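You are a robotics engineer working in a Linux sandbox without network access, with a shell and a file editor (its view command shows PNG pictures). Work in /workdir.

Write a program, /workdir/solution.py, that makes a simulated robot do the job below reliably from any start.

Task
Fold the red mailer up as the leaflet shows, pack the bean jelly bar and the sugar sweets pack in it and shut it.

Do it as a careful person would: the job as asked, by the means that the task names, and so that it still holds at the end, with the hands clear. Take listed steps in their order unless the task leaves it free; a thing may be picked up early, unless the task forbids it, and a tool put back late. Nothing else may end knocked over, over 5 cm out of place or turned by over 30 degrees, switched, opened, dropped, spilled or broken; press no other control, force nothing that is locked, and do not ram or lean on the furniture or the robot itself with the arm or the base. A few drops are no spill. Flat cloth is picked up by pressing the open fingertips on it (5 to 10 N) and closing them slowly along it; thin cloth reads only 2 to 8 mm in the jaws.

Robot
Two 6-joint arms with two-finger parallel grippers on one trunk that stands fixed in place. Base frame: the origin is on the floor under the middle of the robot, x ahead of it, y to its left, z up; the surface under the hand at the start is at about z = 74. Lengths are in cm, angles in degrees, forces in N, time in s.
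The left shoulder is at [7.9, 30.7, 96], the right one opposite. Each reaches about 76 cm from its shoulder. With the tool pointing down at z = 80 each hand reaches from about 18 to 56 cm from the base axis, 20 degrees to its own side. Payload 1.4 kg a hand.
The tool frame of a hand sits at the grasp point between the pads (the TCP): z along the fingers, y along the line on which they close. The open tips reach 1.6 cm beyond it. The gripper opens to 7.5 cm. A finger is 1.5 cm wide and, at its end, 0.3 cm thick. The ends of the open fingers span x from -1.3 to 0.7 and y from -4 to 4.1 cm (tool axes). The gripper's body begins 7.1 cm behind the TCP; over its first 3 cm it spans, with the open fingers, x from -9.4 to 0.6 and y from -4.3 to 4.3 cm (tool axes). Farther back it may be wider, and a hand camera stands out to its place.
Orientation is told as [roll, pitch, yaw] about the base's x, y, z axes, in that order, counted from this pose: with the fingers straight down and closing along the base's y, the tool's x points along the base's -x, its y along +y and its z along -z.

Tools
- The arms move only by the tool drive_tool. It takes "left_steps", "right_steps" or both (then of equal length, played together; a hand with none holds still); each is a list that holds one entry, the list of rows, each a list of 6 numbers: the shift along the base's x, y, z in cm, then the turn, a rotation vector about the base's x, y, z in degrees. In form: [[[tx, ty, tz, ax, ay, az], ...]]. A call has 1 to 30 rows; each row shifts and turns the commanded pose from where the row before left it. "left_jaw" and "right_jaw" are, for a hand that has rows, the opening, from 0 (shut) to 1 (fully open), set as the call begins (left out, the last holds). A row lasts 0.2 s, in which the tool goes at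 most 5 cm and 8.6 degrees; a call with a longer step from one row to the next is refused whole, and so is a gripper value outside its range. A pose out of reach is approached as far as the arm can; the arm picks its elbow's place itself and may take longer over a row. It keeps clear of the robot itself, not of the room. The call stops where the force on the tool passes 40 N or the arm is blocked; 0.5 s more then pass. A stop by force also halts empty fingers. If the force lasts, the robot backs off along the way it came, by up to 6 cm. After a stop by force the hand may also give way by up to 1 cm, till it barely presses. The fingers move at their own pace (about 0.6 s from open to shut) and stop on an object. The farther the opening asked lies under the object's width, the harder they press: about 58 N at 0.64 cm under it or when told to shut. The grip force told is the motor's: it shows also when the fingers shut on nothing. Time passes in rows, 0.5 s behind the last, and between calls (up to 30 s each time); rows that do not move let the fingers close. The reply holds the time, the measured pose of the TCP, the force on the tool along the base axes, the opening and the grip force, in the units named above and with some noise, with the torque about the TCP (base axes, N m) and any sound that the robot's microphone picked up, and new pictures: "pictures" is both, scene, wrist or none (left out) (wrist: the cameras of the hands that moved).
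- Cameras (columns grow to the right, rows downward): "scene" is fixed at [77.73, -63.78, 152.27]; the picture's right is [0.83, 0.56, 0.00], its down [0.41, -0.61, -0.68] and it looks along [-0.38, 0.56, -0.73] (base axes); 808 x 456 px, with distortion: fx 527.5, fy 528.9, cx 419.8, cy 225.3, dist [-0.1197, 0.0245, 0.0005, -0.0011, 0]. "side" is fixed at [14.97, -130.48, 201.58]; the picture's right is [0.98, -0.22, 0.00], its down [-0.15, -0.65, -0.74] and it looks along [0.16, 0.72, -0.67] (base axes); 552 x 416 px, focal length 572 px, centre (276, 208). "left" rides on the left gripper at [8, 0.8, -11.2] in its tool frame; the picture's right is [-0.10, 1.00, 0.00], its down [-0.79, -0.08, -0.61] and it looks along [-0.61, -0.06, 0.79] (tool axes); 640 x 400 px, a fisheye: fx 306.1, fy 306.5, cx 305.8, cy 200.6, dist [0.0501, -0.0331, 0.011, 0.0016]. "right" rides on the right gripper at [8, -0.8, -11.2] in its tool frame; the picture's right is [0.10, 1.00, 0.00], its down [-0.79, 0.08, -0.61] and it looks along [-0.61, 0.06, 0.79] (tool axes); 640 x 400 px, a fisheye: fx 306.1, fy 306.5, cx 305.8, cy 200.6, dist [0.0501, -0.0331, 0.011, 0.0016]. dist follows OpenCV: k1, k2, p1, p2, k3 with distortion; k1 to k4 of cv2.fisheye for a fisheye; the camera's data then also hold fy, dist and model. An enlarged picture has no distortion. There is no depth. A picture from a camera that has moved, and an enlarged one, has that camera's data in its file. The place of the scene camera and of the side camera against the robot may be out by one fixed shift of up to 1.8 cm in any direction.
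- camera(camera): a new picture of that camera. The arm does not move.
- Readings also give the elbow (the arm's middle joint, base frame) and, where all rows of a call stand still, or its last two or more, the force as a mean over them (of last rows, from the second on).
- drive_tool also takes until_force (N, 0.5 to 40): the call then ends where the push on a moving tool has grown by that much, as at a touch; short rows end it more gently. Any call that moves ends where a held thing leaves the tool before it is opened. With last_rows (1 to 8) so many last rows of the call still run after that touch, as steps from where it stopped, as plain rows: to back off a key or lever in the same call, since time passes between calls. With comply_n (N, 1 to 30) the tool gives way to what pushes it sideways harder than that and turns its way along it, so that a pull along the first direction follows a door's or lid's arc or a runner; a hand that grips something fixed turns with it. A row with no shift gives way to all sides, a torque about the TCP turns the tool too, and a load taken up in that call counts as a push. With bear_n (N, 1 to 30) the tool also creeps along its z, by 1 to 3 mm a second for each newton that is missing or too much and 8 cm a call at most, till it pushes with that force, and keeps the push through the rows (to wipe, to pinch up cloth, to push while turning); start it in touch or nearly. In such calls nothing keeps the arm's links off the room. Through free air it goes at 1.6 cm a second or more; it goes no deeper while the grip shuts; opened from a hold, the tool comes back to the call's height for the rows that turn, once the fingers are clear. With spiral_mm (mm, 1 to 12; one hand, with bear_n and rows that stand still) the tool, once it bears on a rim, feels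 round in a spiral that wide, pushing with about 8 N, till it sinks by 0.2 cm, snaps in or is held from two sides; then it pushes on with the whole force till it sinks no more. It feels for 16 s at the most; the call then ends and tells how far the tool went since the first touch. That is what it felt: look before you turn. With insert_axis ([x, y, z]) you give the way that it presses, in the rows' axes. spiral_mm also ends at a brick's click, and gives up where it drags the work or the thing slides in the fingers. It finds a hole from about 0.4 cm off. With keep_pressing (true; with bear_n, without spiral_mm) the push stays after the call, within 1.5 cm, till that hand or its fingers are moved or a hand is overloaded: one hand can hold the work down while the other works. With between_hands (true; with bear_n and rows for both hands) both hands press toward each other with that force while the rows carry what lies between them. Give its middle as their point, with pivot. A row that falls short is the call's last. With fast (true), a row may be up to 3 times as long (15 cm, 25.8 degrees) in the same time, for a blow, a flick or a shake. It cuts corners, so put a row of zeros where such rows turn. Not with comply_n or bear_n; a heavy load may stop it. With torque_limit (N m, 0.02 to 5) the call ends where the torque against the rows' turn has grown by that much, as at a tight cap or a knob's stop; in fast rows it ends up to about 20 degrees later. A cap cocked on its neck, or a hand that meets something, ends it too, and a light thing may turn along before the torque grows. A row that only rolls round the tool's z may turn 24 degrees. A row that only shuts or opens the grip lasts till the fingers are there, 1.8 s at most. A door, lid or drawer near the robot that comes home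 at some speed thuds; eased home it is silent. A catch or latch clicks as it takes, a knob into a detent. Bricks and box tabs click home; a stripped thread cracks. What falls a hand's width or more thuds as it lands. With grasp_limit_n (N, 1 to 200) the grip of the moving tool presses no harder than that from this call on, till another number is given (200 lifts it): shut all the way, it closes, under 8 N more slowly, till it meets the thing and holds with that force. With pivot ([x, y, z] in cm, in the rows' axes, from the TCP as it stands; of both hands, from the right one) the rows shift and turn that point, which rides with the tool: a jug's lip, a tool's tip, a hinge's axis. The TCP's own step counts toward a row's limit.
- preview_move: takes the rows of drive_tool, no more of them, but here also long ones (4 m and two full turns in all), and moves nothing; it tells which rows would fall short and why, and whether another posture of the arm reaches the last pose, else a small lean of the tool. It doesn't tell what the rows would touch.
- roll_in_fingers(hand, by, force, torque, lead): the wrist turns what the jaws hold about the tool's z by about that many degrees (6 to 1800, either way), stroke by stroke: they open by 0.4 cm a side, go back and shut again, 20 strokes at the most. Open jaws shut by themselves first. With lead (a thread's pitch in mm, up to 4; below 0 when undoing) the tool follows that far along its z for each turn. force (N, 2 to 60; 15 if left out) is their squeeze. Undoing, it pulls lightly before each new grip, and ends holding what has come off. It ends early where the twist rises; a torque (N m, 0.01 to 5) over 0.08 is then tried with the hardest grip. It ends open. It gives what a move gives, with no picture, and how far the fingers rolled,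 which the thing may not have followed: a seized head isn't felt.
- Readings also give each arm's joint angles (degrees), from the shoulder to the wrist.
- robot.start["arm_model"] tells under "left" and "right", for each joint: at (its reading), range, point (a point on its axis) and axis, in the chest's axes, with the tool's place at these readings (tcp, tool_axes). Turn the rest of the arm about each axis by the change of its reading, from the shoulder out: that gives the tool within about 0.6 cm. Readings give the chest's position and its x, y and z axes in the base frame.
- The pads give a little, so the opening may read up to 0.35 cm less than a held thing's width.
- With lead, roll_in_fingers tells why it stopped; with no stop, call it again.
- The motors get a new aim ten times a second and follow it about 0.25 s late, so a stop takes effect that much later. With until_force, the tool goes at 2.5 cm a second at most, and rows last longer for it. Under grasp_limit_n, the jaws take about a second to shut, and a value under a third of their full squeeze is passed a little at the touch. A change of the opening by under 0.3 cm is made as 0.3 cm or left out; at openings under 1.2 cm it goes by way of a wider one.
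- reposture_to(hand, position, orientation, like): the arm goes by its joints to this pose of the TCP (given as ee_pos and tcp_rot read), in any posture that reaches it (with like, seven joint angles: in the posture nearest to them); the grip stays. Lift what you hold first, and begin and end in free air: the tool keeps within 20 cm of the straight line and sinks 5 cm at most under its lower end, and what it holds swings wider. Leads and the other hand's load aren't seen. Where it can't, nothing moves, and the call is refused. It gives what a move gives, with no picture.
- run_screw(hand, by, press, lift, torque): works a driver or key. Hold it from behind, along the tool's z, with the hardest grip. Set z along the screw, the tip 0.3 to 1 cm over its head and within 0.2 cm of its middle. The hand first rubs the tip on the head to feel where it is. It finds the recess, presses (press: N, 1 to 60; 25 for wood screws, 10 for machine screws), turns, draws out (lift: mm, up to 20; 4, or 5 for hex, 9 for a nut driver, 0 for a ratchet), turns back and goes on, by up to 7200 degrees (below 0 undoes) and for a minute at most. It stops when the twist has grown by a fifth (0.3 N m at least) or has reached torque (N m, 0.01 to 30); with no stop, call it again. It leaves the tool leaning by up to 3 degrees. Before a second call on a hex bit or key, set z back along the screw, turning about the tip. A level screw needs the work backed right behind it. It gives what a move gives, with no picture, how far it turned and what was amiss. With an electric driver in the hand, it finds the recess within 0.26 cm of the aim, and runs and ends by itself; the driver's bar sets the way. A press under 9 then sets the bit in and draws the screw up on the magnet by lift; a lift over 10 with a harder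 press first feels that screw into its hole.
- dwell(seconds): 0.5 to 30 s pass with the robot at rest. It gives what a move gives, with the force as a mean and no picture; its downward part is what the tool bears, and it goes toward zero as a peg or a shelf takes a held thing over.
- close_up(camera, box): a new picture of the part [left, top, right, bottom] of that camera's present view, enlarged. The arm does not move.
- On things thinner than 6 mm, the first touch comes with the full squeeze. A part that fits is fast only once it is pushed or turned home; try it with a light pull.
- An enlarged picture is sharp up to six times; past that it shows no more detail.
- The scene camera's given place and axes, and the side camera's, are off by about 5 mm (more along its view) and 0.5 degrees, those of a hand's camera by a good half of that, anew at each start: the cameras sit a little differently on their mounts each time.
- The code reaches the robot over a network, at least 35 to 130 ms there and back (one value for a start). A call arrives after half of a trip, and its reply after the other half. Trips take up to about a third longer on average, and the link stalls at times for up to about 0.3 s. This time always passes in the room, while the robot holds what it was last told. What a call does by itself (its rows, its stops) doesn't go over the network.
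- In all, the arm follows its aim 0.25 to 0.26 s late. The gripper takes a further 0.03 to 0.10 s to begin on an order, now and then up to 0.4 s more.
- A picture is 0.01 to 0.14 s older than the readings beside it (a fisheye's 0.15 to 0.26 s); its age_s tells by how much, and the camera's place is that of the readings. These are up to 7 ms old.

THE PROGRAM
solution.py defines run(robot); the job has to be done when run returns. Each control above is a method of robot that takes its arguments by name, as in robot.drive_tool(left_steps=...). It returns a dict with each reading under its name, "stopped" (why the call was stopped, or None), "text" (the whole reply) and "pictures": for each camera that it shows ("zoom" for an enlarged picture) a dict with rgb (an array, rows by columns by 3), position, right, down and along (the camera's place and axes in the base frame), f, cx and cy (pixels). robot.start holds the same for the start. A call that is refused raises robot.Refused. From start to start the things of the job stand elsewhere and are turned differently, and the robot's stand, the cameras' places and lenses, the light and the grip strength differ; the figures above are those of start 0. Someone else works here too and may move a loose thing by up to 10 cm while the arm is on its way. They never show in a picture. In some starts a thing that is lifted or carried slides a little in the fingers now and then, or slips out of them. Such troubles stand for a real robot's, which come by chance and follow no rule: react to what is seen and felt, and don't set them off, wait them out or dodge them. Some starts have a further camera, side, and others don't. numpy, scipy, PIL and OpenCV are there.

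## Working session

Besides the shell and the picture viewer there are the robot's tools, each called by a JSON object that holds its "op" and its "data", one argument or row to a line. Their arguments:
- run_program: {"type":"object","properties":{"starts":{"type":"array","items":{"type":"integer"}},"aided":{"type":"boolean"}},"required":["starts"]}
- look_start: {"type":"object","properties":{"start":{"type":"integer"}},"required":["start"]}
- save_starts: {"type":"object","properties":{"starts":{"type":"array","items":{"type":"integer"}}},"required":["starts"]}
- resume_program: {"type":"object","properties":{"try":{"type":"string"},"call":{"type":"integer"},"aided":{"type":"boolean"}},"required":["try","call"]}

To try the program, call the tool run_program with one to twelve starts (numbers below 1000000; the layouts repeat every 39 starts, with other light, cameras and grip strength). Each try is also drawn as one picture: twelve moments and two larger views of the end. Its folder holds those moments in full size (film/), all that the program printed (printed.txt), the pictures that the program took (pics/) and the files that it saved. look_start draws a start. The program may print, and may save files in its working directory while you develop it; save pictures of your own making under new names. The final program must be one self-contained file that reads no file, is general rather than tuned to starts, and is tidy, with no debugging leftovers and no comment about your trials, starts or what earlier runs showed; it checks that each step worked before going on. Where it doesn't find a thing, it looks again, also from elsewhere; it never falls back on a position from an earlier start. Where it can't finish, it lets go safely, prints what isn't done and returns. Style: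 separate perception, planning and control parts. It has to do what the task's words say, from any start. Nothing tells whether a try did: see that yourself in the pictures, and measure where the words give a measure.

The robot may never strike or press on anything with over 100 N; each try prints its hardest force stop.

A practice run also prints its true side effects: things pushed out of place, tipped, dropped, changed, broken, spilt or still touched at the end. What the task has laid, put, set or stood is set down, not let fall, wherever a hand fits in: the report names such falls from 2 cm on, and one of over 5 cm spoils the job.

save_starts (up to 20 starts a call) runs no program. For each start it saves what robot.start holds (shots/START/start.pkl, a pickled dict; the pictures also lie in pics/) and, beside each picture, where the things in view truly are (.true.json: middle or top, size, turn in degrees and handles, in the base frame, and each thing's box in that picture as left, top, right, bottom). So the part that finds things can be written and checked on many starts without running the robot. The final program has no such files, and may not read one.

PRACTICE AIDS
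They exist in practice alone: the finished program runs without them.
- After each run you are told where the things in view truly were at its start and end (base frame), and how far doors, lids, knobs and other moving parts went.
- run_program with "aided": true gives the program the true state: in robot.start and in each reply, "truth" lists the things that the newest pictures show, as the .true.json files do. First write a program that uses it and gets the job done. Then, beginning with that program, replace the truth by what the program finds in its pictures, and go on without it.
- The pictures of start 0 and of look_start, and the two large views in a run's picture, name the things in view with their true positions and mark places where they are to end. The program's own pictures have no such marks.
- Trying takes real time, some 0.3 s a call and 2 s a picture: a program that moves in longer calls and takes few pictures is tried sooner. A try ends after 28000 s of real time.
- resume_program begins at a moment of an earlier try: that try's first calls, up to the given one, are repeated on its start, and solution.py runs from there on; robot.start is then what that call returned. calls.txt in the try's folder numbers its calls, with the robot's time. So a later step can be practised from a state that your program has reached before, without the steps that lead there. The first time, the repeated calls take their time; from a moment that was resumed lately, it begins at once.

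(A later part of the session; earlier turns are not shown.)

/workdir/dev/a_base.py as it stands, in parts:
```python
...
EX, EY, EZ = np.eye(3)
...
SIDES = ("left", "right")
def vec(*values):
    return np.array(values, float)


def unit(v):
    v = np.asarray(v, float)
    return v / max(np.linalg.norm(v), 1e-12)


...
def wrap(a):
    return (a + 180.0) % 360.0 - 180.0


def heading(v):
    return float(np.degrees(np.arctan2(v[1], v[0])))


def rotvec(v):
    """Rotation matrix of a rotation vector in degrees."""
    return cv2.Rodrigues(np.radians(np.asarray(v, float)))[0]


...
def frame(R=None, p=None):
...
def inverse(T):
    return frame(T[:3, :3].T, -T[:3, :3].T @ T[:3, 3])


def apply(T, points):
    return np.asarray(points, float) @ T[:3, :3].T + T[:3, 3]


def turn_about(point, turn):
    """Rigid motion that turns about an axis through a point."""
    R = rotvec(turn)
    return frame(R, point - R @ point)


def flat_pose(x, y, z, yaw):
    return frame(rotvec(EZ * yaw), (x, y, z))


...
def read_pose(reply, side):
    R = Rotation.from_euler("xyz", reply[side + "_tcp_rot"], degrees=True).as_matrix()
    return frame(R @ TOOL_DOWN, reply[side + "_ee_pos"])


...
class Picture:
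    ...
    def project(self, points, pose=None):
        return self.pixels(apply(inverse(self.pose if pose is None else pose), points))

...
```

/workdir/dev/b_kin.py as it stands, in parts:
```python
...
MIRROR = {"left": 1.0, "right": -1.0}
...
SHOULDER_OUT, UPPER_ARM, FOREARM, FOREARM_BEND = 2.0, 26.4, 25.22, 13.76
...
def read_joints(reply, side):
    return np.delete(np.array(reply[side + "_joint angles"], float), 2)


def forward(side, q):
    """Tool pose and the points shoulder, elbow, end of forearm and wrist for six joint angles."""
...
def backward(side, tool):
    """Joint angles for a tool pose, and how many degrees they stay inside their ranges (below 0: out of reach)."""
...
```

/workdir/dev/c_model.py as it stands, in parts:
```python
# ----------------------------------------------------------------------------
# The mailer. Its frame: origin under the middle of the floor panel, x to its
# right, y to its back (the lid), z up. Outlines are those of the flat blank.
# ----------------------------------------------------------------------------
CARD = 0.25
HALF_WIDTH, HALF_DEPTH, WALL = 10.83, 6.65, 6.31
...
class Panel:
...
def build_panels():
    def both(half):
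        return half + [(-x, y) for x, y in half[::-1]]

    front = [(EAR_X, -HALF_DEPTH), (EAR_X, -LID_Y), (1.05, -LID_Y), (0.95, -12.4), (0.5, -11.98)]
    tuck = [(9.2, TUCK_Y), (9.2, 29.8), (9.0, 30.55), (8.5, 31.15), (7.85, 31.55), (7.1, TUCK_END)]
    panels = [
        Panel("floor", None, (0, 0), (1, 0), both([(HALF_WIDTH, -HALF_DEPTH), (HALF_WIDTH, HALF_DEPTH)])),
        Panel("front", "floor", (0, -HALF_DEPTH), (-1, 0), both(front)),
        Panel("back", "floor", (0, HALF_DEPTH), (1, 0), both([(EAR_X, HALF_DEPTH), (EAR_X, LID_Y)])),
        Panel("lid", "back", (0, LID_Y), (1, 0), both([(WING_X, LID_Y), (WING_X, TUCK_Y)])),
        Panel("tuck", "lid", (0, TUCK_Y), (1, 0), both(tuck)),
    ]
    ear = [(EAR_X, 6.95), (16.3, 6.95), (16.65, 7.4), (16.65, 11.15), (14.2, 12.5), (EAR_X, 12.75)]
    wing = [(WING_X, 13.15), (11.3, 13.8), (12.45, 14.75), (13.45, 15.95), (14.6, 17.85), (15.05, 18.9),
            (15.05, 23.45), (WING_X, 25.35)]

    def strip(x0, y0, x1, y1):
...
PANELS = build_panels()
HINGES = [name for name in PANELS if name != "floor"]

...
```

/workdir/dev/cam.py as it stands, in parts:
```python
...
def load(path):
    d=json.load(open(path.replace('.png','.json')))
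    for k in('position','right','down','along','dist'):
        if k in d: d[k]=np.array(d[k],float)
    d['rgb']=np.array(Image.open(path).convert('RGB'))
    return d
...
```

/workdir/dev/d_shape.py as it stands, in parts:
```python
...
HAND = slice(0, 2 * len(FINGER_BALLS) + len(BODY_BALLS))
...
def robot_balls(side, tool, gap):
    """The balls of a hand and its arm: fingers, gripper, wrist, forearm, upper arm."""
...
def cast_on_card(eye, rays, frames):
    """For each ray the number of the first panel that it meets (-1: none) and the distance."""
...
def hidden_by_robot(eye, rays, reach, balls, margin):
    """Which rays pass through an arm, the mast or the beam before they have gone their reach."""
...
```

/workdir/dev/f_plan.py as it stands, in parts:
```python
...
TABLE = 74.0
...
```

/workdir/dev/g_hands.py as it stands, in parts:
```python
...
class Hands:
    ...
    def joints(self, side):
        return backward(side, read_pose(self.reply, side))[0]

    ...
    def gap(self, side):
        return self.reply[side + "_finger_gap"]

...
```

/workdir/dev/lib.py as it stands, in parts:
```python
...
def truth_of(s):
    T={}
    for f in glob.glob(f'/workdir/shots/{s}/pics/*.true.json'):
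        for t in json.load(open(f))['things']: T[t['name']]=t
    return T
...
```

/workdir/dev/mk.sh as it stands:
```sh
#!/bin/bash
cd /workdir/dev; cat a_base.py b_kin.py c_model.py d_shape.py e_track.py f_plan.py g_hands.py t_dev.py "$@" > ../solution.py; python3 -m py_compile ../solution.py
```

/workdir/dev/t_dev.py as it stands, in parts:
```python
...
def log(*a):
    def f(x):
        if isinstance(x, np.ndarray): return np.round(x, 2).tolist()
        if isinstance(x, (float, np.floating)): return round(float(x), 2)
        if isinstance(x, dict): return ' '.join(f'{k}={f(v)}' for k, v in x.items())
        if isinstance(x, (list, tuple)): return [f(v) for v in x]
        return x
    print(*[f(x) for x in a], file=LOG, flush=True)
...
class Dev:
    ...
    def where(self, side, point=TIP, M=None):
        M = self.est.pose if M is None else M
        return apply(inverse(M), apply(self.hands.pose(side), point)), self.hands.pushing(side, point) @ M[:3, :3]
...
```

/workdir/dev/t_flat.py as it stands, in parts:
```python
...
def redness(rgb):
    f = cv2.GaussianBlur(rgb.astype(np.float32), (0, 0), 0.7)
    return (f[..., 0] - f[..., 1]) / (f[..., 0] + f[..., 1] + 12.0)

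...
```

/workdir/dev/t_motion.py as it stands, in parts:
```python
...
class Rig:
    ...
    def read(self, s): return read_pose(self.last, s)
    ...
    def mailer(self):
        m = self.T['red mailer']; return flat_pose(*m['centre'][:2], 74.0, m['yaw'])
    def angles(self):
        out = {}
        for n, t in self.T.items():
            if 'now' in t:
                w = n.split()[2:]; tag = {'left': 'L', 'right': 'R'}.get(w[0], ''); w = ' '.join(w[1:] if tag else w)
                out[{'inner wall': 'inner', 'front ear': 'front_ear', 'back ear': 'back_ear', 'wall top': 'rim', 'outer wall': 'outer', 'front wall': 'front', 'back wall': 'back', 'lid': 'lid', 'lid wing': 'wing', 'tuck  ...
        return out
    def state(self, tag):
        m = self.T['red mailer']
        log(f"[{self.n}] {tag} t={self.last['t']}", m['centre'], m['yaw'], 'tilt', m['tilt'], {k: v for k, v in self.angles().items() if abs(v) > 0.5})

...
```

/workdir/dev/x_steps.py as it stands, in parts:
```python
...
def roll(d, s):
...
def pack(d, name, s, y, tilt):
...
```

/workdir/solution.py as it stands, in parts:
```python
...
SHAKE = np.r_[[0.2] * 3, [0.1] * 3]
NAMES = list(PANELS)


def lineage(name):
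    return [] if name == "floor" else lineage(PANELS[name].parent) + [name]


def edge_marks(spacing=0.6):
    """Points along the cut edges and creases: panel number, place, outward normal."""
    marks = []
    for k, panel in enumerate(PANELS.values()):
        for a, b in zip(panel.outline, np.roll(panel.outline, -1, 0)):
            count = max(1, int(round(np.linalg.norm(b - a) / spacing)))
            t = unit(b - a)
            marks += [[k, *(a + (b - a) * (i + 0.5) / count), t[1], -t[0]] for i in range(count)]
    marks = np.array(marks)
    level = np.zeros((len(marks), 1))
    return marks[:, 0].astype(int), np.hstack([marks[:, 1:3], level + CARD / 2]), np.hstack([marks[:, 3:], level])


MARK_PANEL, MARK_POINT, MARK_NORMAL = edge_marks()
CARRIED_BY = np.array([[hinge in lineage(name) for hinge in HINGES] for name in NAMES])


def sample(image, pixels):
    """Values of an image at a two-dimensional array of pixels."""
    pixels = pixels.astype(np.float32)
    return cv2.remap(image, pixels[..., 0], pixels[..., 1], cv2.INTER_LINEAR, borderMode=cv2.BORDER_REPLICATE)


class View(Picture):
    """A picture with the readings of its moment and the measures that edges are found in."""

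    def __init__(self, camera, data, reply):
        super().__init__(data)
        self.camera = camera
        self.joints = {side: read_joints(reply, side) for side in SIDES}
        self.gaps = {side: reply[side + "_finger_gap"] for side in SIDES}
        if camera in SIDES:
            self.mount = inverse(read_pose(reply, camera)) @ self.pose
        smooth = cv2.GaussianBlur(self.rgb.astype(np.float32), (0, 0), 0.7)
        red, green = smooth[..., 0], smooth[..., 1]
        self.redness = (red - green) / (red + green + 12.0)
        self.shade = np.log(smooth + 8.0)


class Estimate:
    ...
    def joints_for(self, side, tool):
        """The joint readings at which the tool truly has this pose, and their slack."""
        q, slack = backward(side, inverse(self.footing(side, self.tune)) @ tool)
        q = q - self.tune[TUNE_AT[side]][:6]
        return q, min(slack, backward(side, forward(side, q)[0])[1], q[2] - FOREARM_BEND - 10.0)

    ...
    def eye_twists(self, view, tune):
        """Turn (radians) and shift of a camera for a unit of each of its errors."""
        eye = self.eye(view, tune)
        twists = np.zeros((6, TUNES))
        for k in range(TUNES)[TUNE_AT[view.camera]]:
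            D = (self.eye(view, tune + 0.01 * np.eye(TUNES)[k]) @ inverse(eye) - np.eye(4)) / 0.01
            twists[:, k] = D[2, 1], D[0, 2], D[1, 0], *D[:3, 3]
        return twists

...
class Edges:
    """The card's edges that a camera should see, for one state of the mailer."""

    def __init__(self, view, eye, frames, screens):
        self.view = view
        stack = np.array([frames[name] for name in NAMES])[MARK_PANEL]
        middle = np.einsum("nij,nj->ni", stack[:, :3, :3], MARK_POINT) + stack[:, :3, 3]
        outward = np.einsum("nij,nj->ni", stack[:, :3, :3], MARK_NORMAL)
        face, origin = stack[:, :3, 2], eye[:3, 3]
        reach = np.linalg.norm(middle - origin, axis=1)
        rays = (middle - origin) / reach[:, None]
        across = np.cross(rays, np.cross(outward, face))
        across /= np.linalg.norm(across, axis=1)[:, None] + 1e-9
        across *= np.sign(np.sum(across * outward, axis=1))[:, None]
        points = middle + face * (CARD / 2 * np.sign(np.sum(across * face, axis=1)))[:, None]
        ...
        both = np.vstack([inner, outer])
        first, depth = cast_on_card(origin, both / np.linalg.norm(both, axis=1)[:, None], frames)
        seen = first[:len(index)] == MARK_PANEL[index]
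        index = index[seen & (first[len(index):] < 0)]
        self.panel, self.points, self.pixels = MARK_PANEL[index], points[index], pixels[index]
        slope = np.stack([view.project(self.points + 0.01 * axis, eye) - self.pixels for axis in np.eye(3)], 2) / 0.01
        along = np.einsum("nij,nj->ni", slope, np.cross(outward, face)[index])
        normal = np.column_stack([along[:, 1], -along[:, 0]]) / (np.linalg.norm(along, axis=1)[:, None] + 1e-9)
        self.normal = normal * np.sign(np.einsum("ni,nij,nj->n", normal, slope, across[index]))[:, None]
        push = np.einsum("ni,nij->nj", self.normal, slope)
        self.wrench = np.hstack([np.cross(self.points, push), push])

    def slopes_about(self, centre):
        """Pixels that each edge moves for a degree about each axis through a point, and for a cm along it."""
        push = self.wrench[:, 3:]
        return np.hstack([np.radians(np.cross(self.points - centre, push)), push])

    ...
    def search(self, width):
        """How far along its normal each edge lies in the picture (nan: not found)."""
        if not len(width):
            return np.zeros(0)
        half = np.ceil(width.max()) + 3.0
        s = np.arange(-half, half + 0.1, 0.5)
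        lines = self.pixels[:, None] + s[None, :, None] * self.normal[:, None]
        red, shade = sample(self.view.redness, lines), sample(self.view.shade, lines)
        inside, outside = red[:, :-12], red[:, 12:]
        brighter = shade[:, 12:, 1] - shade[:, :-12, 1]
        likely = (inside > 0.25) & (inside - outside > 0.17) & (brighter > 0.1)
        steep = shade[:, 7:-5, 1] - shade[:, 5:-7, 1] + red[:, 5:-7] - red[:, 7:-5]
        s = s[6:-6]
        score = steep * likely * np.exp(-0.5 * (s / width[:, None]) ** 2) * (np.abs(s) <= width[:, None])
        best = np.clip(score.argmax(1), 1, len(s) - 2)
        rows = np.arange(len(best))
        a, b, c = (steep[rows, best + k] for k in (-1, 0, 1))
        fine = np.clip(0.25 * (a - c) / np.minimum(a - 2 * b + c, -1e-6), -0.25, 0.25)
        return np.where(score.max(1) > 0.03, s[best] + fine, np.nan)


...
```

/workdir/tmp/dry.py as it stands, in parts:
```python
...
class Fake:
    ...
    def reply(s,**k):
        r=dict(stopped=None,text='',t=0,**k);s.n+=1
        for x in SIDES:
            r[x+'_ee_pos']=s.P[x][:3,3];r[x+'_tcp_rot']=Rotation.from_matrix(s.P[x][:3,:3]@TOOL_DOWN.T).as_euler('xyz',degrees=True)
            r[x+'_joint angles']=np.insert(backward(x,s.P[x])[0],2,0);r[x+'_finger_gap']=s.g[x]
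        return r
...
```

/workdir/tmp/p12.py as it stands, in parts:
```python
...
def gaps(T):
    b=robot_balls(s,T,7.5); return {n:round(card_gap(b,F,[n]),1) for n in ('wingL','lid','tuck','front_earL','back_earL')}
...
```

View /workdir/tmp/a.png

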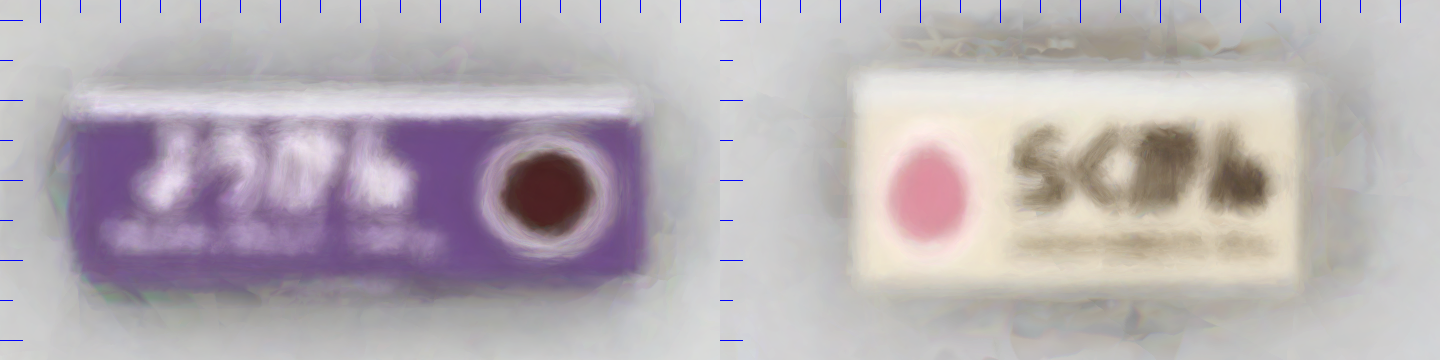

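```bash
cd /workdir/dev; python3 - <<'E'
s=open('c_model.py').read()
s=s.replace('''# The mailer. Its frame: origin under the middle of the floor panel, x to its
# right, y to its back (the lid), z up. Outlines are those of the flat blank.
''','''# The mailer. Its frame lies on the table: origin under the middle of the floor
# panel, x to its right, y to its back (the lid). Outlines are those of the flat
# blank. The floor and the back wall both turn up from the crease between them.
''')
s=s.replace('''CARD = 0.25''','''TABLE, CARD = 74.0, 0.25''')
s=s.replace('''Panel("floor", None, (0, 0), (1, 0), both([(HALF_WIDTH, -HALF_DEPTH), (HALF_WIDTH, HALF_DEPTH)])),''','''Panel("floor", None, (0, HALF_DEPTH), (-1, 0), both([(HALF_WIDTH, -HALF_DEPTH), (HALF_WIDTH, HALF_DEPTH)])),''')
s=s.replace('Panel("back", "floor",','Panel("back", None,')
s=s[:s.index('HINGES = ')]+'''NAMES = list(PANELS)
OUTLINE = np.vstack([np.column_stack([p.outline, np.zeros(len(p.outline))]) for p in PANELS.values()])


def panel_frames(pose, angles):
    """For each panel, the motion that takes its points of the flat blank to where they are now."""
    frames = {}
    for name, panel in PANELS.items():
        frames[name] = frames.get(panel.parent, pose) @ turn_about(panel.point, panel.axis * angles.get(name, 0.0))
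    return frames


def on_table(x, y, facing):
    """The mailer's pose at a place, with its lid towards a heading."""
    return flat_pose(x, y, TABLE, facing - 90.0)


def nudged(pose, x, y, yaw):
    return frame(rotvec(EZ * yaw) @ pose[:3, :3], pose[:3, 3] + (x, y, 0.0))


# ----------------------------------------------------------------------------
# The things to pack. A frame lies under the middle of each, x along it. Their
# prints are sketched as patches (x0, y0, x1, y1) and discs (x, y, radius).
# ----------------------------------------------------------------------------
class Item:
    def __init__(self, name, size, sketch):
        self.name, self.size, self.sketch = name, vec(*size), sketch

    def outline(self, pose):
        return apply(pose, [(x, y, 0.0) * self.size / 2 for x in (-1.0, -0.5, 0.0, 0.5, 1.0) for y in (-1.0, 1.0)])


BAR = Item("bean jelly bar", (14.0, 4.5, 1.9), [
    ((-7.0, -2.25, 7.0, 1.55), (112, 78, 138)), ((-7.0, 1.55, 7.0, 2.25), (218, 214, 221)),
    ((-5.4, -0.7, 1.2, 1.5), (172, 150, 184)), ((-6.3, -1.85, 2.1, -1.1), (148, 120, 166)),
    ((4.65, -0.3, 1.6), (190, 172, 196)), ((4.65, -0.3, 1.15), (76, 33, 35))])
PACK = Item("sugar sweets pack", (11.0, 5.2, 1.8), [
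    ((-5.5, -2.6, 5.5, 1.85), (228, 218, 198)), ((-5.5, 1.85, 5.5, 2.6), (225, 225, 222)),
    ((-1.65, -0.75, 4.75, 1.35), (140, 126, 106)), ((-1.65, -1.9, 4.85, -1.3), (190, 176, 152)),
    ((-3.7, -0.3, 1.1), (221, 145, 161))])
'''
open('c_model.py','w').write(s)
s=open('d_shape.py').read()
open('d_shape.py','w').write(s)
E
cat > e_track.py <<'E'


# ----------------------------------------------------------------------------
# Perception: one estimate holds the errors of the arms and cameras and the
# state of the mailer, and is fitted to the card's edges in the pictures
# ----------------------------------------------------------------------------
ARM_DOUBT = np.r_[[4.0] * 6, [0.5] * 3, [0.4] * 2, [0.3] * 3, [0.25] * 3]
FIXED_DOUBT = np.r_[[0.5] * 3, [1.0] * 3]
TUNE_AT = {"left": slice(0, 17), "right": slice(17, 34), "scene": slice(34, 40), "side": slice(40, 46)}
TUNES = 46
STATES = TUNES + 3 + len(NAMES)
SHAKE = np.r_[[0.2] * 3, [0.1] * 3]
GRAIN = np.r_[0.4, 0.4, 1.5, [4.0] * len(NAMES)]


def lineage(name):
    return lineage(PANELS[name].parent) + [name] if name else []


def edge_marks(spacing):
    """Points along the cut edges and creases: panel number, place, outward normal."""
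    marks = []
    for k, panel in enumerate(PANELS.values()):
        for a, b in zip(panel.outline, np.roll(panel.outline, -1, 0)):
            count = max(1, int(round(np.linalg.norm(b - a) / spacing)))
            t = unit(b - a)
            marks += [[k, *(a + (b - a) * (i + 0.5) / count), t[1], -t[0]] for i in range(count)]
    marks = np.array(marks)
    level = np.zeros((len(marks), 1))
    return marks[:, 0].astype(int), np.hstack([marks[:, 1:3], level + CARD / 2]), np.hstack([marks[:, 3:], level])


def outline_rings(spacing):
    """Panel numbers and places of points that run round each panel."""
    rings = [[k, *point, CARD / 2] for k, panel in enumerate(PANELS.values())
             for a, b in zip(panel.outline, np.roll(panel.outline, -1, 0))
             for point in np.linspace(a, b, 1 + int(np.linalg.norm(b - a) / spacing), endpoint=False)]
    return np.array(rings)[:, 0].astype(int), np.array(rings)[:, 1:]


MARK_PANEL, MARK_POINT, MARK_NORMAL = edge_marks(0.6)
RING_PANEL, RING_POINT = outline_rings(3.0)
RING_ENDS = np.flatnonzero(np.diff(RING_PANEL)) + 1
CARRIED_BY = np.array([[hinge in lineage(name) for hinge in NAMES] for name in NAMES])


def placed(frames, panels, points):
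    """Points of the flat blank where they are now, and the axes of their panels."""
    stack = np.array([frames[name] for name in NAMES])[panels]
    return np.einsum("nij,nj->ni", stack[:, :3, :3], points) + stack[:, :3, 3], stack[:, :3, :3]


def sample(image, pixels):
    """Values of an image at a two-dimensional array of pixels."""
    pixels = pixels.astype(np.float32)
    return cv2.remap(image, pixels[..., 0], pixels[..., 1], cv2.INTER_LINEAR, borderMode=cv2.BORDER_REPLICATE)


class View(Picture):
    """A picture with the readings of its moment and the measures that edges are found in."""

    def __init__(self, camera, data, reply):
        super().__init__(data)
        self.camera = camera
        self.joints = {side: read_joints(reply, side) for side in SIDES}
        self.gaps = {side: reply[side + "_finger_gap"] for side in SIDES}
        if camera in SIDES:
            self.mount = inverse(read_pose(reply, camera)) @ self.pose
        smooth = cv2.GaussianBlur(self.rgb.astype(np.float32), (0, 0), 0.7)
        red, rest = smooth[..., 0], smooth[..., 1:].max(2)
        self.redness = (red - rest) / (red + rest + 12.0)
        self.shade = np.log(smooth[..., 1] + 8.0)


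class Estimate:
    """The mailer's state is a shift and a turn on the table and the angle of each panel."""

    def __init__(self):
        self.tune = np.zeros(TUNES)
        self.pose = on_table(38.0, 0.0, 0.0)
        self.angles = dict.fromkeys(NAMES, 0.0)
        self.cov = np.diag(np.r_[ARM_DOUBT, ARM_DOUBT, FIXED_DOUBT, FIXED_DOUBT, 0.1 * GRAIN] ** 2)

    # -- the arms and cameras as they truly stand
    def footing(self, side, tune):
        t = tune[TUNE_AT[side]]
        return frame(None, t[6:9]) @ turn_about(vec(35.0, 0.0, TABLE), vec(t[9], t[10], 0.0))

    def tool(self, side, joints, tune=None):
        tune = self.tune if tune is None else tune
        return self.footing(side, tune) @ forward(side, joints + tune[TUNE_AT[side]][:6])[0]

    def joints_for(self, side, tool):
        """The joint readings at which the tool truly has this pose, and their slack."""
        q, slack = backward(side, inverse(self.footing(side, self.tune)) @ tool)
        q = q - self.tune[TUNE_AT[side]][:6]
        return q, min(slack, backward(side, forward(side, q)[0])[1], q[2] - FOREARM_BEND - 10.0)

    def eye(self, view, tune=None):
        tune = self.tune if tune is None else tune
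        t = tune[TUNE_AT[view.camera]][-6:]
        given = view.mount if view.camera in SIDES else view.pose
        pose = frame(rotvec(t[:3]) @ given[:3, :3], given[:3, 3] + t[3:])
        return self.tool(view.camera, view.joints[view.camera], tune) @ pose if view.camera in SIDES else pose

    def screening_balls(self, view):
        balls = []
        for side in SIDES:
            own = robot_balls(side, self.tool(side, view.joints[side]), view.gaps[side])
            balls.append(own[:HAND.stop - 5] if side == view.camera else own)
        return np.vstack(balls)

    def eye_twists(self, view):
        """Turn (radians) and shift of a camera for a unit of each of its errors."""
        back = inverse(self.eye(view))
        twists = np.zeros((6, TUNES))
        for k in range(TUNES)[TUNE_AT[view.camera]]:
            D = (self.eye(view, self.tune + 0.01 * np.eye(TUNES)[k]) @ back - np.eye(4)) / 0.01
            twists[:, k] = D[2, 1], D[0, 2], D[1, 0], *D[:3, 3]
        return twists

    # -- the mailer
    def frames(self, **changes):
        return panel_frames(self.pose, {**self.angles, **changes})

    def moved(self, step):
        """Pose and angles after a step of the mailer's state."""
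        return nudged(self.pose, *step[:3]), {name: self.angles[name] + d for name, d in zip(NAMES, step[3:])}

    def loosen(self, doubts):
        """Admit that the mailer's state may have changed by so much since it was last seen."""
        self.cov[TUNES:, TUNES:] += np.diag(doubts ** 2)

    def doubts(self):
        return np.sqrt(np.diag(self.cov)[TUNES:])

    def fit(self, views, step, rounds=7):
        """Fit the state to the card's edges, from a step that is about right; returns the share of edges matched."""
        size = STATES + 6 * len(views)
        prior = np.diag(np.r_[np.zeros(STATES), np.tile(SHAKE, len(views)) ** -2.0])
        prior[:STATES, :STATES] = np.linalg.inv(self.cov)
        spread = np.linalg.inv(prior + np.diag(np.r_[np.zeros(TUNES), GRAIN ** -2.0, np.zeros(size - STATES)]))
        twists = [self.eye_twists(view) for view in views]
        screens = [self.screening_balls(view) for view in views]
        x = np.r_[np.zeros(TUNES), step, np.zeros(size - STATES)]
        for turn in range(rounds):
            frames = panel_frames(*self.moved(x[TUNES:STATES]))
            rows, offsets, widths = [], [], []
            for k, view in enumerate(views):
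                own = slice(STATES + 6 * k, STATES + 6 * k + 6)
                eye = self.eye(view, self.tune + x[:TUNES])
                eye = frame(rotvec(x[own][:3]) @ eye[:3, :3], eye[:3, 3] + x[own][3:])
                edges = Edges(view, eye, frames, screens[k])
                J = np.zeros((len(edges.points), size))
                J[:, :TUNES] = -edges.wrench @ twists[k]
                J[:, TUNES:STATES] = edges.mailer_slopes(self.pose[:3, 3] + (*x[TUNES:TUNES + 2], 0.0), frames)
                J[:, own] = -edges.slopes_about(eye[:3, 3])
                doubt = np.sqrt(np.sum((J @ spread) * J, axis=1))
                width = np.clip(2.5 * doubt, 3.0, 70.0) * 0.55 ** turn + 2.5
                rows.append(J), widths.append(width), offsets.append(edges.search(width))
            J, offset, width = (np.concatenate(part) for part in (rows, offsets, widths))
            found = np.isfinite(offset)
            offset = np.nan_to_num(offset)
            step = np.zeros(size)
            for _ in range(6):
                weight = found / (1 + ((offset - J @ step) / (0.3 * width)) ** 2) ** 2 / (0.4 * width) ** 2
                information = prior + J.T @ (J * weight[:, None])
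                step = np.linalg.solve(information, J.T @ (weight * offset) - prior @ x)
            x += step
        self.pose, self.angles = self.moved(x[TUNES:STATES])
        self.tune = self.tune + x[:TUNES]
        self.cov = np.linalg.inv(information)[:STATES, :STATES]
        return float(np.sum(found & (np.abs(offset - J @ step) < 1.5)) / max(len(found), 30))


class Edges:
    """The card's edges that a camera should see, for one state of the mailer."""

    def __init__(self, view, eye, frames, screens):
        self.view = view
        middle, axes = placed(frames, MARK_PANEL, MARK_POINT)
        outward = np.einsum("nij,nj->ni", axes, MARK_NORMAL)
        face, origin = axes[:, :, 2], eye[:3, 3]
        reach = np.linalg.norm(middle - origin, axis=1)
        rays = (middle - origin) / reach[:, None]
        across = np.cross(rays, np.cross(outward, face))
        across /= np.linalg.norm(across, axis=1)[:, None] + 1e-9
        across *= np.sign(np.sum(across * outward, axis=1))[:, None]
        points = middle + face * (CARD / 2 * np.sign(np.sum(across * face, axis=1)))[:, None]
        pixels = view.project(points, eye)
        keep = ((pixels > 5).all(1) & (pixels < [view.width - 6, view.height - 6]).all(1)
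                & (rays @ eye[:3, 2] > 0.3))
        keep[keep] = ~hidden_by_robot(origin, rays[keep], reach[keep], screens, 0.3)
        index = np.flatnonzero(keep)
        probe = np.maximum(4.0 * reach[index] / view.focal[0], 0.45)[:, None] * across[index]
        inner = middle[index] - 0.1 * outward[index] - origin
        outer = points[index] + probe - origin
        both = np.vstack([inner, outer])
        first, _ = cast_on_card(origin, both / np.linalg.norm(both, axis=1)[:, None], frames)
        seen = first[:len(index)] == MARK_PANEL[index]
        index = index[seen & (first[len(index):] < 0)]
        self.panel, self.points, self.pixels = MARK_PANEL[index], points[index], pixels[index]
        slope = np.stack([view.project(self.points + 0.01 * axis, eye) - self.pixels for axis in np.eye(3)], 2) / 0.01
        along = np.einsum("nij,nj->ni", slope, np.cross(outward, face)[index])
        normal = np.column_stack([along[:, 1], -along[:, 0]]) / (np.linalg.norm(along, axis=1)[:, None] + 1e-9)
        self.normal = normal * np.sign(np.einsum("ni,nij,nj->n", normal, slope, across[index]))[:, None]
        push = np.einsum("ni,nij->nj", self.normal, slope)
        self.wrench = np.hstack([np.cross(self.points, push), push])

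    def slopes_about(self, centre):
        """Pixels that each edge moves for a degree about each axis through a point, and for a cm along it."""
        push = self.wrench[:, 3:]
        return np.hstack([np.radians(np.cross(self.points - centre, push)), push])

    def mailer_slopes(self, origin, frames):
        columns = [self.slopes_about(origin)[:, [3, 4, 2]]]
        for k, (name, panel) in enumerate(PANELS.items()):
            axis, point = frames[name][:3, :3] @ panel.axis, apply(frames[name], panel.point)
            turn = np.radians(self.wrench @ np.r_[axis, np.cross(point, axis)])
            columns.append((turn * CARRIED_BY[self.panel, k])[:, None])
        return np.hstack(columns)

    def search(self, width):
        """How far along its normal each edge lies in the picture (nan: not found)."""
        if not len(width):
            return np.zeros(0)
        half = np.ceil(width.max()) + 3.0
        s = np.arange(-half, half + 0.1, 0.5)
        lines = self.pixels[:, None] + s[None, :, None] * self.normal[:, None]
        red, shade = sample(self.view.redness, lines), sample(self.view.shade, lines)
        inside, outside = red[:, :-12], red[:, 12:]
        likely = (inside > 0.25) & (inside - outside > 0.17) & (shade[:, 12:] - shade[:, :-12] > 0.1)
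        steep = shade[:, 7:-5] - shade[:, 5:-7] + red[:, 5:-7] - red[:, 7:-5]
        s = s[6:-6]
        score = steep * likely * np.exp(-0.5 * (s / width[:, None]) ** 2) * (np.abs(s) <= width[:, None])
        best = np.clip(score.argmax(1), 1, len(s) - 2)
        rows = np.arange(len(best))
        a, b, c = (steep[rows, best + k] for k in (-1, 0, 1))
        fine = np.clip(0.25 * (a - c) / np.minimum(a - 2 * b + c, -1e-6), -0.25, 0.25)
        return np.where(score.max(1) > 0.03, s[best] + fine, np.nan)


class Silhouettes:
    """The red of some views, coarsely, to try states of the mailer against: +1 red, -1 not red, 0 hidden."""
    SHRINK = 4

    def __init__(self, estimate, views):
        self.estimate, self.views = estimate, views
        self.eyes = [estimate.eye(view) for view in views]
        self.signs = [self.sign_map(view, eye) for view, eye in zip(views, self.eyes)]

    def sign_map(self, view, eye):
        size = view.width // self.SHRINK, view.height // self.SHRINK
        cropped = view.redness[:size[1] * self.SHRINK, :size[0] * self.SHRINK]
        red = cv2.resize(np.clip((cropped - 0.27) / 0.06, -1.0, 1.0), size, interpolation=cv2.INTER_AREA)
        grid = np.stack(np.meshgrid(np.arange(size[0]), np.arange(size[1])), -1)
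        rays = view.rays((grid + 0.5) * self.SHRINK - 0.5) @ eye[:3, :3].T
        screens = self.estimate.screening_balls(view)
        hidden = hidden_by_robot(eye[:3, 3], rays, np.full(len(rays), 300.0), screens, 0.3).reshape(red.shape)
        return np.where(hidden, np.maximum(red, 0.0), red)

    def covered(self, points):
        """The signs of each view that an outline covers."""
        for view, eye, signs in zip(self.views, self.eyes, self.signs):
            pixels = (view.project(points, eye) + 0.5) / self.SHRINK - 0.5
            mask = np.zeros(signs.shape, np.uint8)
            for ring in np.split(np.round(np.clip(pixels, -1e3, 1e3) * 16).astype(np.int32), RING_ENDS):
                cv2.fillPoly(mask, [ring], 1, shift=4)
            yield signs[mask > 0]

    def outline(self, step):
        return placed(panel_frames(*self.estimate.moved(step)), RING_PANEL, RING_POINT)[0]

    def score(self, points):
        return float(sum(signs.sum() for signs in self.covered(points)))

    def misfit(self):
        """The share of the estimated outline that shows no card."""
        signs = np.concatenate(list(self.covered(self.outline(0.0 * GRAIN))))
        return float((np.sum(signs < -0.5) + 50.0) / (np.sum(np.abs(signs) > 0.5) + 50.0))

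    def climb(self, step, doubts):
        """The best step of the mailer's state near a given one, changing one value at a time; and its score."""
        home, best = step, self.score(self.outline(step))
        free = np.flatnonzero(doubts > 0.7 * GRAIN)
        for spans in (np.linspace(-2.5, 2.5, 11), (-1.0, -0.5, -0.2, 0.2, 0.5, 1.0), (-0.3, -0.1, 0.1, 0.3)):
            for k in free:
                for trial in step + np.outer(spans, np.eye(len(step))[k] * doubts[k]):
                    score = self.score(self.outline(trial)) - 8.0 * np.sum(((trial - home) / doubts) ** 2)
                    if score > best:
                        step, best = trial, score
        return step, best

    def search(self, reach, turn):
        """The best place of the mailer on a grid about where it is thought to be."""
        pose = self.estimate.pose
        shape = apply(inverse(pose), self.outline(0.0 * GRAIN))
        places = [(x, y, yaw) for x in np.arange(-reach[0], reach[0] + 0.1, 4.0)
                  for y in np.arange(-reach[1], reach[1] + 0.1, 4.0) for yaw in np.arange(-turn, turn + 0.1, 15.0)]
        best = max(places, key=lambda place: self.score(apply(nudged(pose, *place), shape)))
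        return np.r_[best, np.zeros(len(NAMES))]


# ----------------------------------------------------------------------------
# Perception of the things to pack: their sketches are matched in a view from above
# ----------------------------------------------------------------------------
TABLE_GREY = 190.0


def colour_measures(rgb):
    """Brightness and two colour contrasts, in which light and colour cast are mere offsets."""
    red, green, blue = np.log(rgb.astype(np.float32) + 12.0).transpose(2, 0, 1)
    return np.dstack([green, 2.0 * (red - green), 2.0 * (blue - green)])


def sketch_of(item, yaw, cell):
    """An item's print, turned, as a template with no mean, and the part of the template that counts."""
    half = int(np.ceil((np.hypot(*item.size[:2]) / 2 + 0.8) / cell))
    ticks = (np.arange(3 * (2 * half + 1)) - 3 * half - 1) * cell / 3
    x, y = (np.stack(np.meshgrid(ticks, ticks), -1) @ rotvec(EZ * yaw)[:2, :2]).transpose(2, 0, 1)
    rgb = np.full((*x.shape, 3), TABLE_GREY, np.float32)
    for shape, colour in item.sketch:
        if len(shape) == 3:
            rgb[np.hypot(x - shape[0], y - shape[1]) < shape[2]] = colour
        else:
            rgb[(x > shape[0]) & (y > shape[1]) & (x < shape[2]) & (y < shape[3])] = colour
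    counts = ((np.abs(x) < item.size[0] / 2 + 0.3) & (np.abs(y) < item.size[1] / 2 + 0.1))[1::3, 1::3]
    template = colour_measures(cv2.GaussianBlur(rgb, (0, 0), 0.3 * 3 / cell)[1::3, 1::3])
    template = (template - template[counts].mean(0)) * counts[..., None]
    return template / np.linalg.norm(template), counts.astype(np.float32)


def match_sketch(item, top, yaws, cell):
    """The best (likeness, column, row, yaw) of an item's print in a view from above."""
    found = []
    for yaw in yaws:
        template, counts = sketch_of(item, yaw, cell)
        sums, squares = cv2.filter2D(top, -1, counts), cv2.filter2D(np.sum(top ** 2, axis=2), -1, counts)
        spread = squares - np.sum(sums ** 2, axis=2) / counts.sum()
        overlap = sum(cv2.filter2D(top[..., k], -1, template[..., k]) for k in range(3))
        likeness = overlap / np.sqrt(np.maximum(spread, 0.0) + 0.003 * counts.sum())
        row, column = np.unravel_index(likeness.argmax(), likeness.shape)
        found.append((float(likeness[row, column]), column, row, yaw))
    return max(found)


def find_item(item, estimate, view, centre, reach, level=TABLE):
    """How like the item the best place within reach of a centre is, and the item's pose there."""
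    eye, yaws = estimate.eye(view), np.arange(0.0, 360.0, 10.0)
    for cell in (0.4, 0.1):
        ticks = np.arange(-reach - 8.0, reach + 8.0, 0.1)
        grid = np.stack(np.meshgrid(centre[0] + ticks, centre[1] + ticks, [level + item.size[2]]), -1)[:, :, 0]
        pixels = view.project(grid, eye)
        rgb = sample(view.rgb, pixels).astype(np.float32)
        rgb[((pixels < 0) | (pixels > [view.width - 1, view.height - 1])).any(2)] = TABLE_GREY
        every = int(round(cell / 0.1))
        top = colour_measures(cv2.GaussianBlur(rgb, (0, 0), 3.0)[::every, ::every])
        likeness, column, row, yaw = match_sketch(item, top, yaws, cell)
        centre, reach, yaws = grid[row * every, column * every], 1.0, yaw + np.arange(-7.5, 7.6, 1.5)
    return likeness, flat_pose(centre[0], centre[1], level, yaw)
E
cat > ../tmp/p1.py <<'E'
exec(open('/workdir/dev/lib.py').read())
from multiprocessing import Pool
cv2.setNumThreads(1)
def one(s):
    S=pickle.load(open(f'shots/{s}/start.pkl','rb'));T=truth_of(s);m=T['red mailer'];e=Estimate();t0=time.time()
    V=[View(c,p,S) for c,p in S['pictures'].items() if c not in sys.argv[1:]];sil=Silhouettes(e,V)
    d=np.r_[2,2,8,.1*GRAIN[3:]];step,_=sil.climb(sil.search((16,28),180),d);e.pose,e.angles=e.moved(step);e.loosen(d);c=e.pose
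    r=e.fit(V,0*GRAIN,9);mis=Silhouettes(e,V).misfit();t1=time.time()
    err=lambda P,t:np.r_[P[:2,3]-t['centre'][:2],wrap(heading(P[:3,0])-t['yaw'])].round(1)
    out=f'{s} {err(c,m)} {err(e.pose,m)} {r:.2f} {mis:.2f} {t1-t0:.0f}s'
    for it,sg in ((BAR,1),(PACK,-1)):
        R=[find_item(it,e,v,(48,sg*32),30) for v in V if v.camera not in SIDES or MIRROR[v.camera]==sg]
        out+=' |'+' '.join(f'{l:.2f}'+('' if np.hypot(*err(P,T[it.name])[:2])<2.5 else 'X') for l,P in R)+' '+str(err(max(R,key=lambda r:r[0])[1],T[it.name]))
    return out+f' {time.time()-t1:.0f}s'
with Pool(2) as p:
    for o in p.imap(one,range(39)): print(' '.join(o.split()))
E
cd ..; OMP_NUM_THREADS=1 OPENBLAS_NUM_THREADS=1 python3 tmp/p1.py
```

```text
0 [-0.9 1.4 -1.4] [-0.1 0.3 0. ] 0.96 0.06 2s |0.79 0.48X 0.76 [-0.4 0.7 -2. ] |0.85 0.55X 0.82 [-0.1 0.3 0.5] 5s
1 [-0.4 0.3 2.4] [ 0.7 -0.4 0.4] 0.97 0.05 2s |0.86 0.87 0.85 [ 0.5 -0.4 0.5] |0.68 0.87 0.60 [ 1. -0.6 -0.5] 5s
2 [-0.6 -0.6 -1. ] [-0.1 -0. 0.3] 0.93 0.04 2s |0.85 0.79 0.61X [ 0.1 0.2 -0.5] |0.85 0.85 0.80 [-0.2 -0.2 0.5] 5s
3 [-0.1 -0.7 0.4] [ 0.3 -0.4 0. ] 0.97 0.04 2s |0.87 0.46X 0.84 [ 0.5 -0.5 0.5] |0.86 0.79 0.84 [ 0.2 -0.5 -0. ] 5s
4 [-0.6 0.8 -1. ] [0. 0.1 0.2] 0.97 0.06 2s |0.88 0.83 0.87 [ 0.2 0.2 -0.5] |0.88 0.51X 0.85 [0. 0. 0.] 5s
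5 [ 0.2 -0.1 2. ] [ 0. -0.1 -0.1] 0.92 0.08 2s |0.50X 0.43X 0.85 [-0.2 0.3 -1. ] |0.89 0.50X 0.86 [ 0.2 -0.3 0.5] 5s
6 [-0.2 1. 0. ] [-0.2 0.5 0.5] 0.91 0.10 2s |0.85 0.51X 0.82 [-0.3 0.7 0.5] |0.49X 0.57 0.80 [-0.2 0.2 1. ] 6s
7 [ 0. -0.9 2.4] [0.2 0.3 0.2] 0.93 0.06 2s |0.87 0.73 0.78 [ 0.2 0.5 -0.5] |0.82 0.55X 0.83 [ 0.1 0.3 -1. ] 6s
8 [-0.6 -0.1 -3. ] [ 0. 0.2 -0. ] 0.97 0.04 2s |0.85 0.49X 0.52X [-0.1 0.5 -0.5] |0.84 0.89 0.83 [0.2 0. 0. ] 6s
9 [ 0.5 -0.4 -2.2] [ 0.1 0.2 -0.4] 0.95 0.04 2s |0.48X 0.77 0.45X [-0.1 0.5 -2. ] |0.86 0.89 0.80 [ 0. 0.2 -0. ] 6s
10 [ 1.5 -1. -6. ] [ 0.5 -0.1 0.4] 0.99 0.04 2s |0.51X 0.47X 0.89 [ 0.7 0.3 -1. ] |0.87 0.87 0.82 [ 0.4 -0.3 -0.5] 6s
11 [-0.6 -0.7 -1.8] [0.3 0.4 0.2] 0.94 0.03 2s |0.86 0.50X 0.42X [ 0.5 0.5 -1. ] |0.55X 0.89 0.88 [0.4 0.2 0.5] 6s
12 [ 1.1 -0.6 -3.2] [ 0.2 -0.3 -0.2] 0.98 0.05 2s |0.51 0.59 0.82 [0.2 0. 0. ] |0.80 0.81 0.48X [ 0.2 -0.5 1. ] 6s
13 [-1.7 -1.9 -0.4] [-0.6 0.1 0.4] 0.92 0.07 2s |0.86 0.55 0.79 [-0.5 0.4 0. ] |0.87 0.51X 0.51X [-0.5 -0.4 0. ] 6s
14 [-0.4 -0.4 -1.2] [ 0.1 -0.3 -0. ] 0.94 0.05 2s |0.45X 0.47X 0.75 [0.2 0. 0. ] |0.87 0.87 0.87 [ 0.1 -0.4 0.5] 5s
15 [-0.4 1.1 0.2] [-0.3 0.2 0.1] 0.92 0.03 2s |0.90 0.88 0.75 [-0.2 0.3 -0.5] |0.70 0.55X 0.87 [-0.3 -0.1 0.5] 5s
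16 [ 0.6 -1.2 0.6] [ 0.4 -0. 0. ] 0.96 0.05 2s |0.78 0.41X 0.88 [ 0.6 0. -1. ] |0.66 0.54X 0.85 [ 0.3 -0.4 -1. ] 6s
17 [-0.4 -0.2 1. ] [-0.2 0.9 -0.1] 0.93 0.06 2s |0.77 0.77 0.53 [-0.4 1.3 -0.5] |0.85 0.87 0.80 [0. 0.7 0.5] 6s
18 [-1.3 0.2 -0.2] [ 0.5 -0.8 -0.5] 0.97 0.04 2s |0.52X 0.86 0.83 [ 0.6 -0.5 -0.5] |0.86 0.53X 0.52X [ 0.5 -0.6 0. ] 6s
19 [-0.1 0.4 -2.2] [-0.1 -0.1 -0.2] 0.94 0.03 2s |0.90 0.83 0.63 [-0.1 0.2 -0.5] |0.48X 0.88 0.84 [-0.3 -0.2 -0.5] 6s
20 [-0.4 0.8 -2.6] [0.6 0.7 0.3] 0.96 0.06 2s |0.82 0.48X 0.81 [ 0.8 0.7 -0. ] |0.84 0.87 0.84 [0.7 0.4 0.5] 5s
21 [ 0.6 0.4 -5. ] [ 0.2 -0.3 0.4] 0.94 0.06 2s |0.85 0.44X 0.50X [-0.1 -0.3 -1.5] |0.87 0.22X 0.52X [ 0.1 -0.8 0. ] 5s
22 [-0.6 0.1 -0.8] [-0.1 -0.4 0.1] 0.97 0.05 2s |0.48X 0.48X 0.85 [ 0.2 -0.4 -0.5] |0.87 0.87 0.82 [-0.2 -0.5 -1. ] 5s
23 [0.4 1.5 0. ] [-0.4 0.6 0.2] 0.86 0.13 2s |0.81 0.51X 0.79 [-0.3 1.3 0.5] |0.80 0.69 0.65 [0.1 0.4 0.5] 5s
24 [-1. 0.1 -1. ] [ 0. -0.3 0.4] 0.86 0.10 2s |0.49X 0.52 0.49X [-0.6 0.7 -0.5] |0.87 0.88 0.83 [ 0.2 -0.6 -1. ] 6s
25 [-1.1 -1.6 -2.4] [0.3 0.3 0.1] 0.95 0.04 2s |0.86 0.64 0.86 [ 0.5 0.6 -1. ] |0.89 0.48X 0.85 [0.4 0.3 0.5] 5s
26 [-0.1 -0.6 -0.4] [0.1 0. 0.5] 0.95 0.06 2s |0.79 0.39X 0.89 [0.2 0.2 0.5] |0.86 0.50X 0.85 [0.3 0. 0. ] 5s
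27 [ 0.2 -1.1 1.4] [ 0.4 -0.2 -0.2] 0.98 0.05 2s |0.86 0.48X 0.84 [0.4 0. 0.5] |0.87 0.54X 0.68 [ 0.4 -0.4 0. ] 5s
28 [ 0.8 -0.5 -1. ] [ 0.6 -0.2 -0. ] 0.95 0.04 2s |0.75 0.88 0.82 [0.5 0. 0. ] |0.87 0.55X 0.47X [ 0.6 -0.5 0.5] 5s
29 [-0.1 -0.3 -1. ] [ 0.2 -0.1 0.1] 0.97 0.05 2s |0.88 0.49X 0.82 [0.2 0.3 0.5] |0.87 0.54X 0.84 [ 0.3 -0.1 0.5] 6s
30 [-0.5 -0.5 -2.6] [ 0.2 0. -0.4] 0.95 0.04 2s |0.57 0.69 0.74 [0.3 0.4 0. ] |0.49X 0.89 0.87 [ 0.5 -0.2 -1. ] 6s
31 [ 0.1 -1.2 1. ] [ 0.1 -0.1 0.2] 0.89 0.04 2s |0.88 0.85 0.48X [ 0.2 0.2 -0. ] |0.87 0.53X 0.79 [ 0.1 -0.3 0. ] 6s
32 [ 2.3 -0.9 3. ] [-0.1 -0.6 -0.2] 0.89 0.05 2s |0.77 0.41X 0.77 [ 0.4 -0.5 -2. ] |0.55X 0.84 0.55X [-0.2 -0.9 -1. ] 6s
33 [-1. -1.4 -1.6] [ 0.2 0.1 -0.1] 0.95 0.04 2s |0.88 0.86 0.84 [ 0.1 0.5 -0.5] |0.52X 0.54X 0.86 [ 0.3 0. -0.5] 5s
34 [ 0.3 -0.1 -1.6] [ 0.1 -0.1 -0.6] 0.96 0.05 2s |0.78 0.48X 0.82 [ 0.4 0. -0.5] |0.87 0.51X 0.85 [ 0.1 -0.2 -1. ] 6s
35 [-0.3 0.1 2. ] [0.3 0.2 0.4] 0.95 0.04 2s |0.87 0.89 0.79 [ 0.4 0.4 -0.5] |0.50X 0.52X 0.83 [ 0.4 0.2 -1. ] 6s
36 [-0.2 0.5 -1. ] [0.4 0.1 0. ] 0.96 0.03 2s |0.86 0.83 0.45X [ 0.5 0.4 -0.5] |0.50X 0.53 0.84 [0.4 0. 1. ] 5s
37 [-0.6 1.7 -0.4] [ 0.5 -0.6 -0.1] 0.94 0.08 2s |0.80 0.47X 0.51 [ 0.4 -0.3 -2.5] |0.85 0.88 0.83 [ 0.4 -0.8 -0.5] 5s
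38 [-0.4 0.2 1. ] [ 0.2 -0.4 0.3] 0.94 0.06 2s |0.84 0.33X 0.84 [ 0.3 -0.4 0.5] |0.55X 0.49X 0.86 [ 0.1 -0.7 0. ] 5s
```

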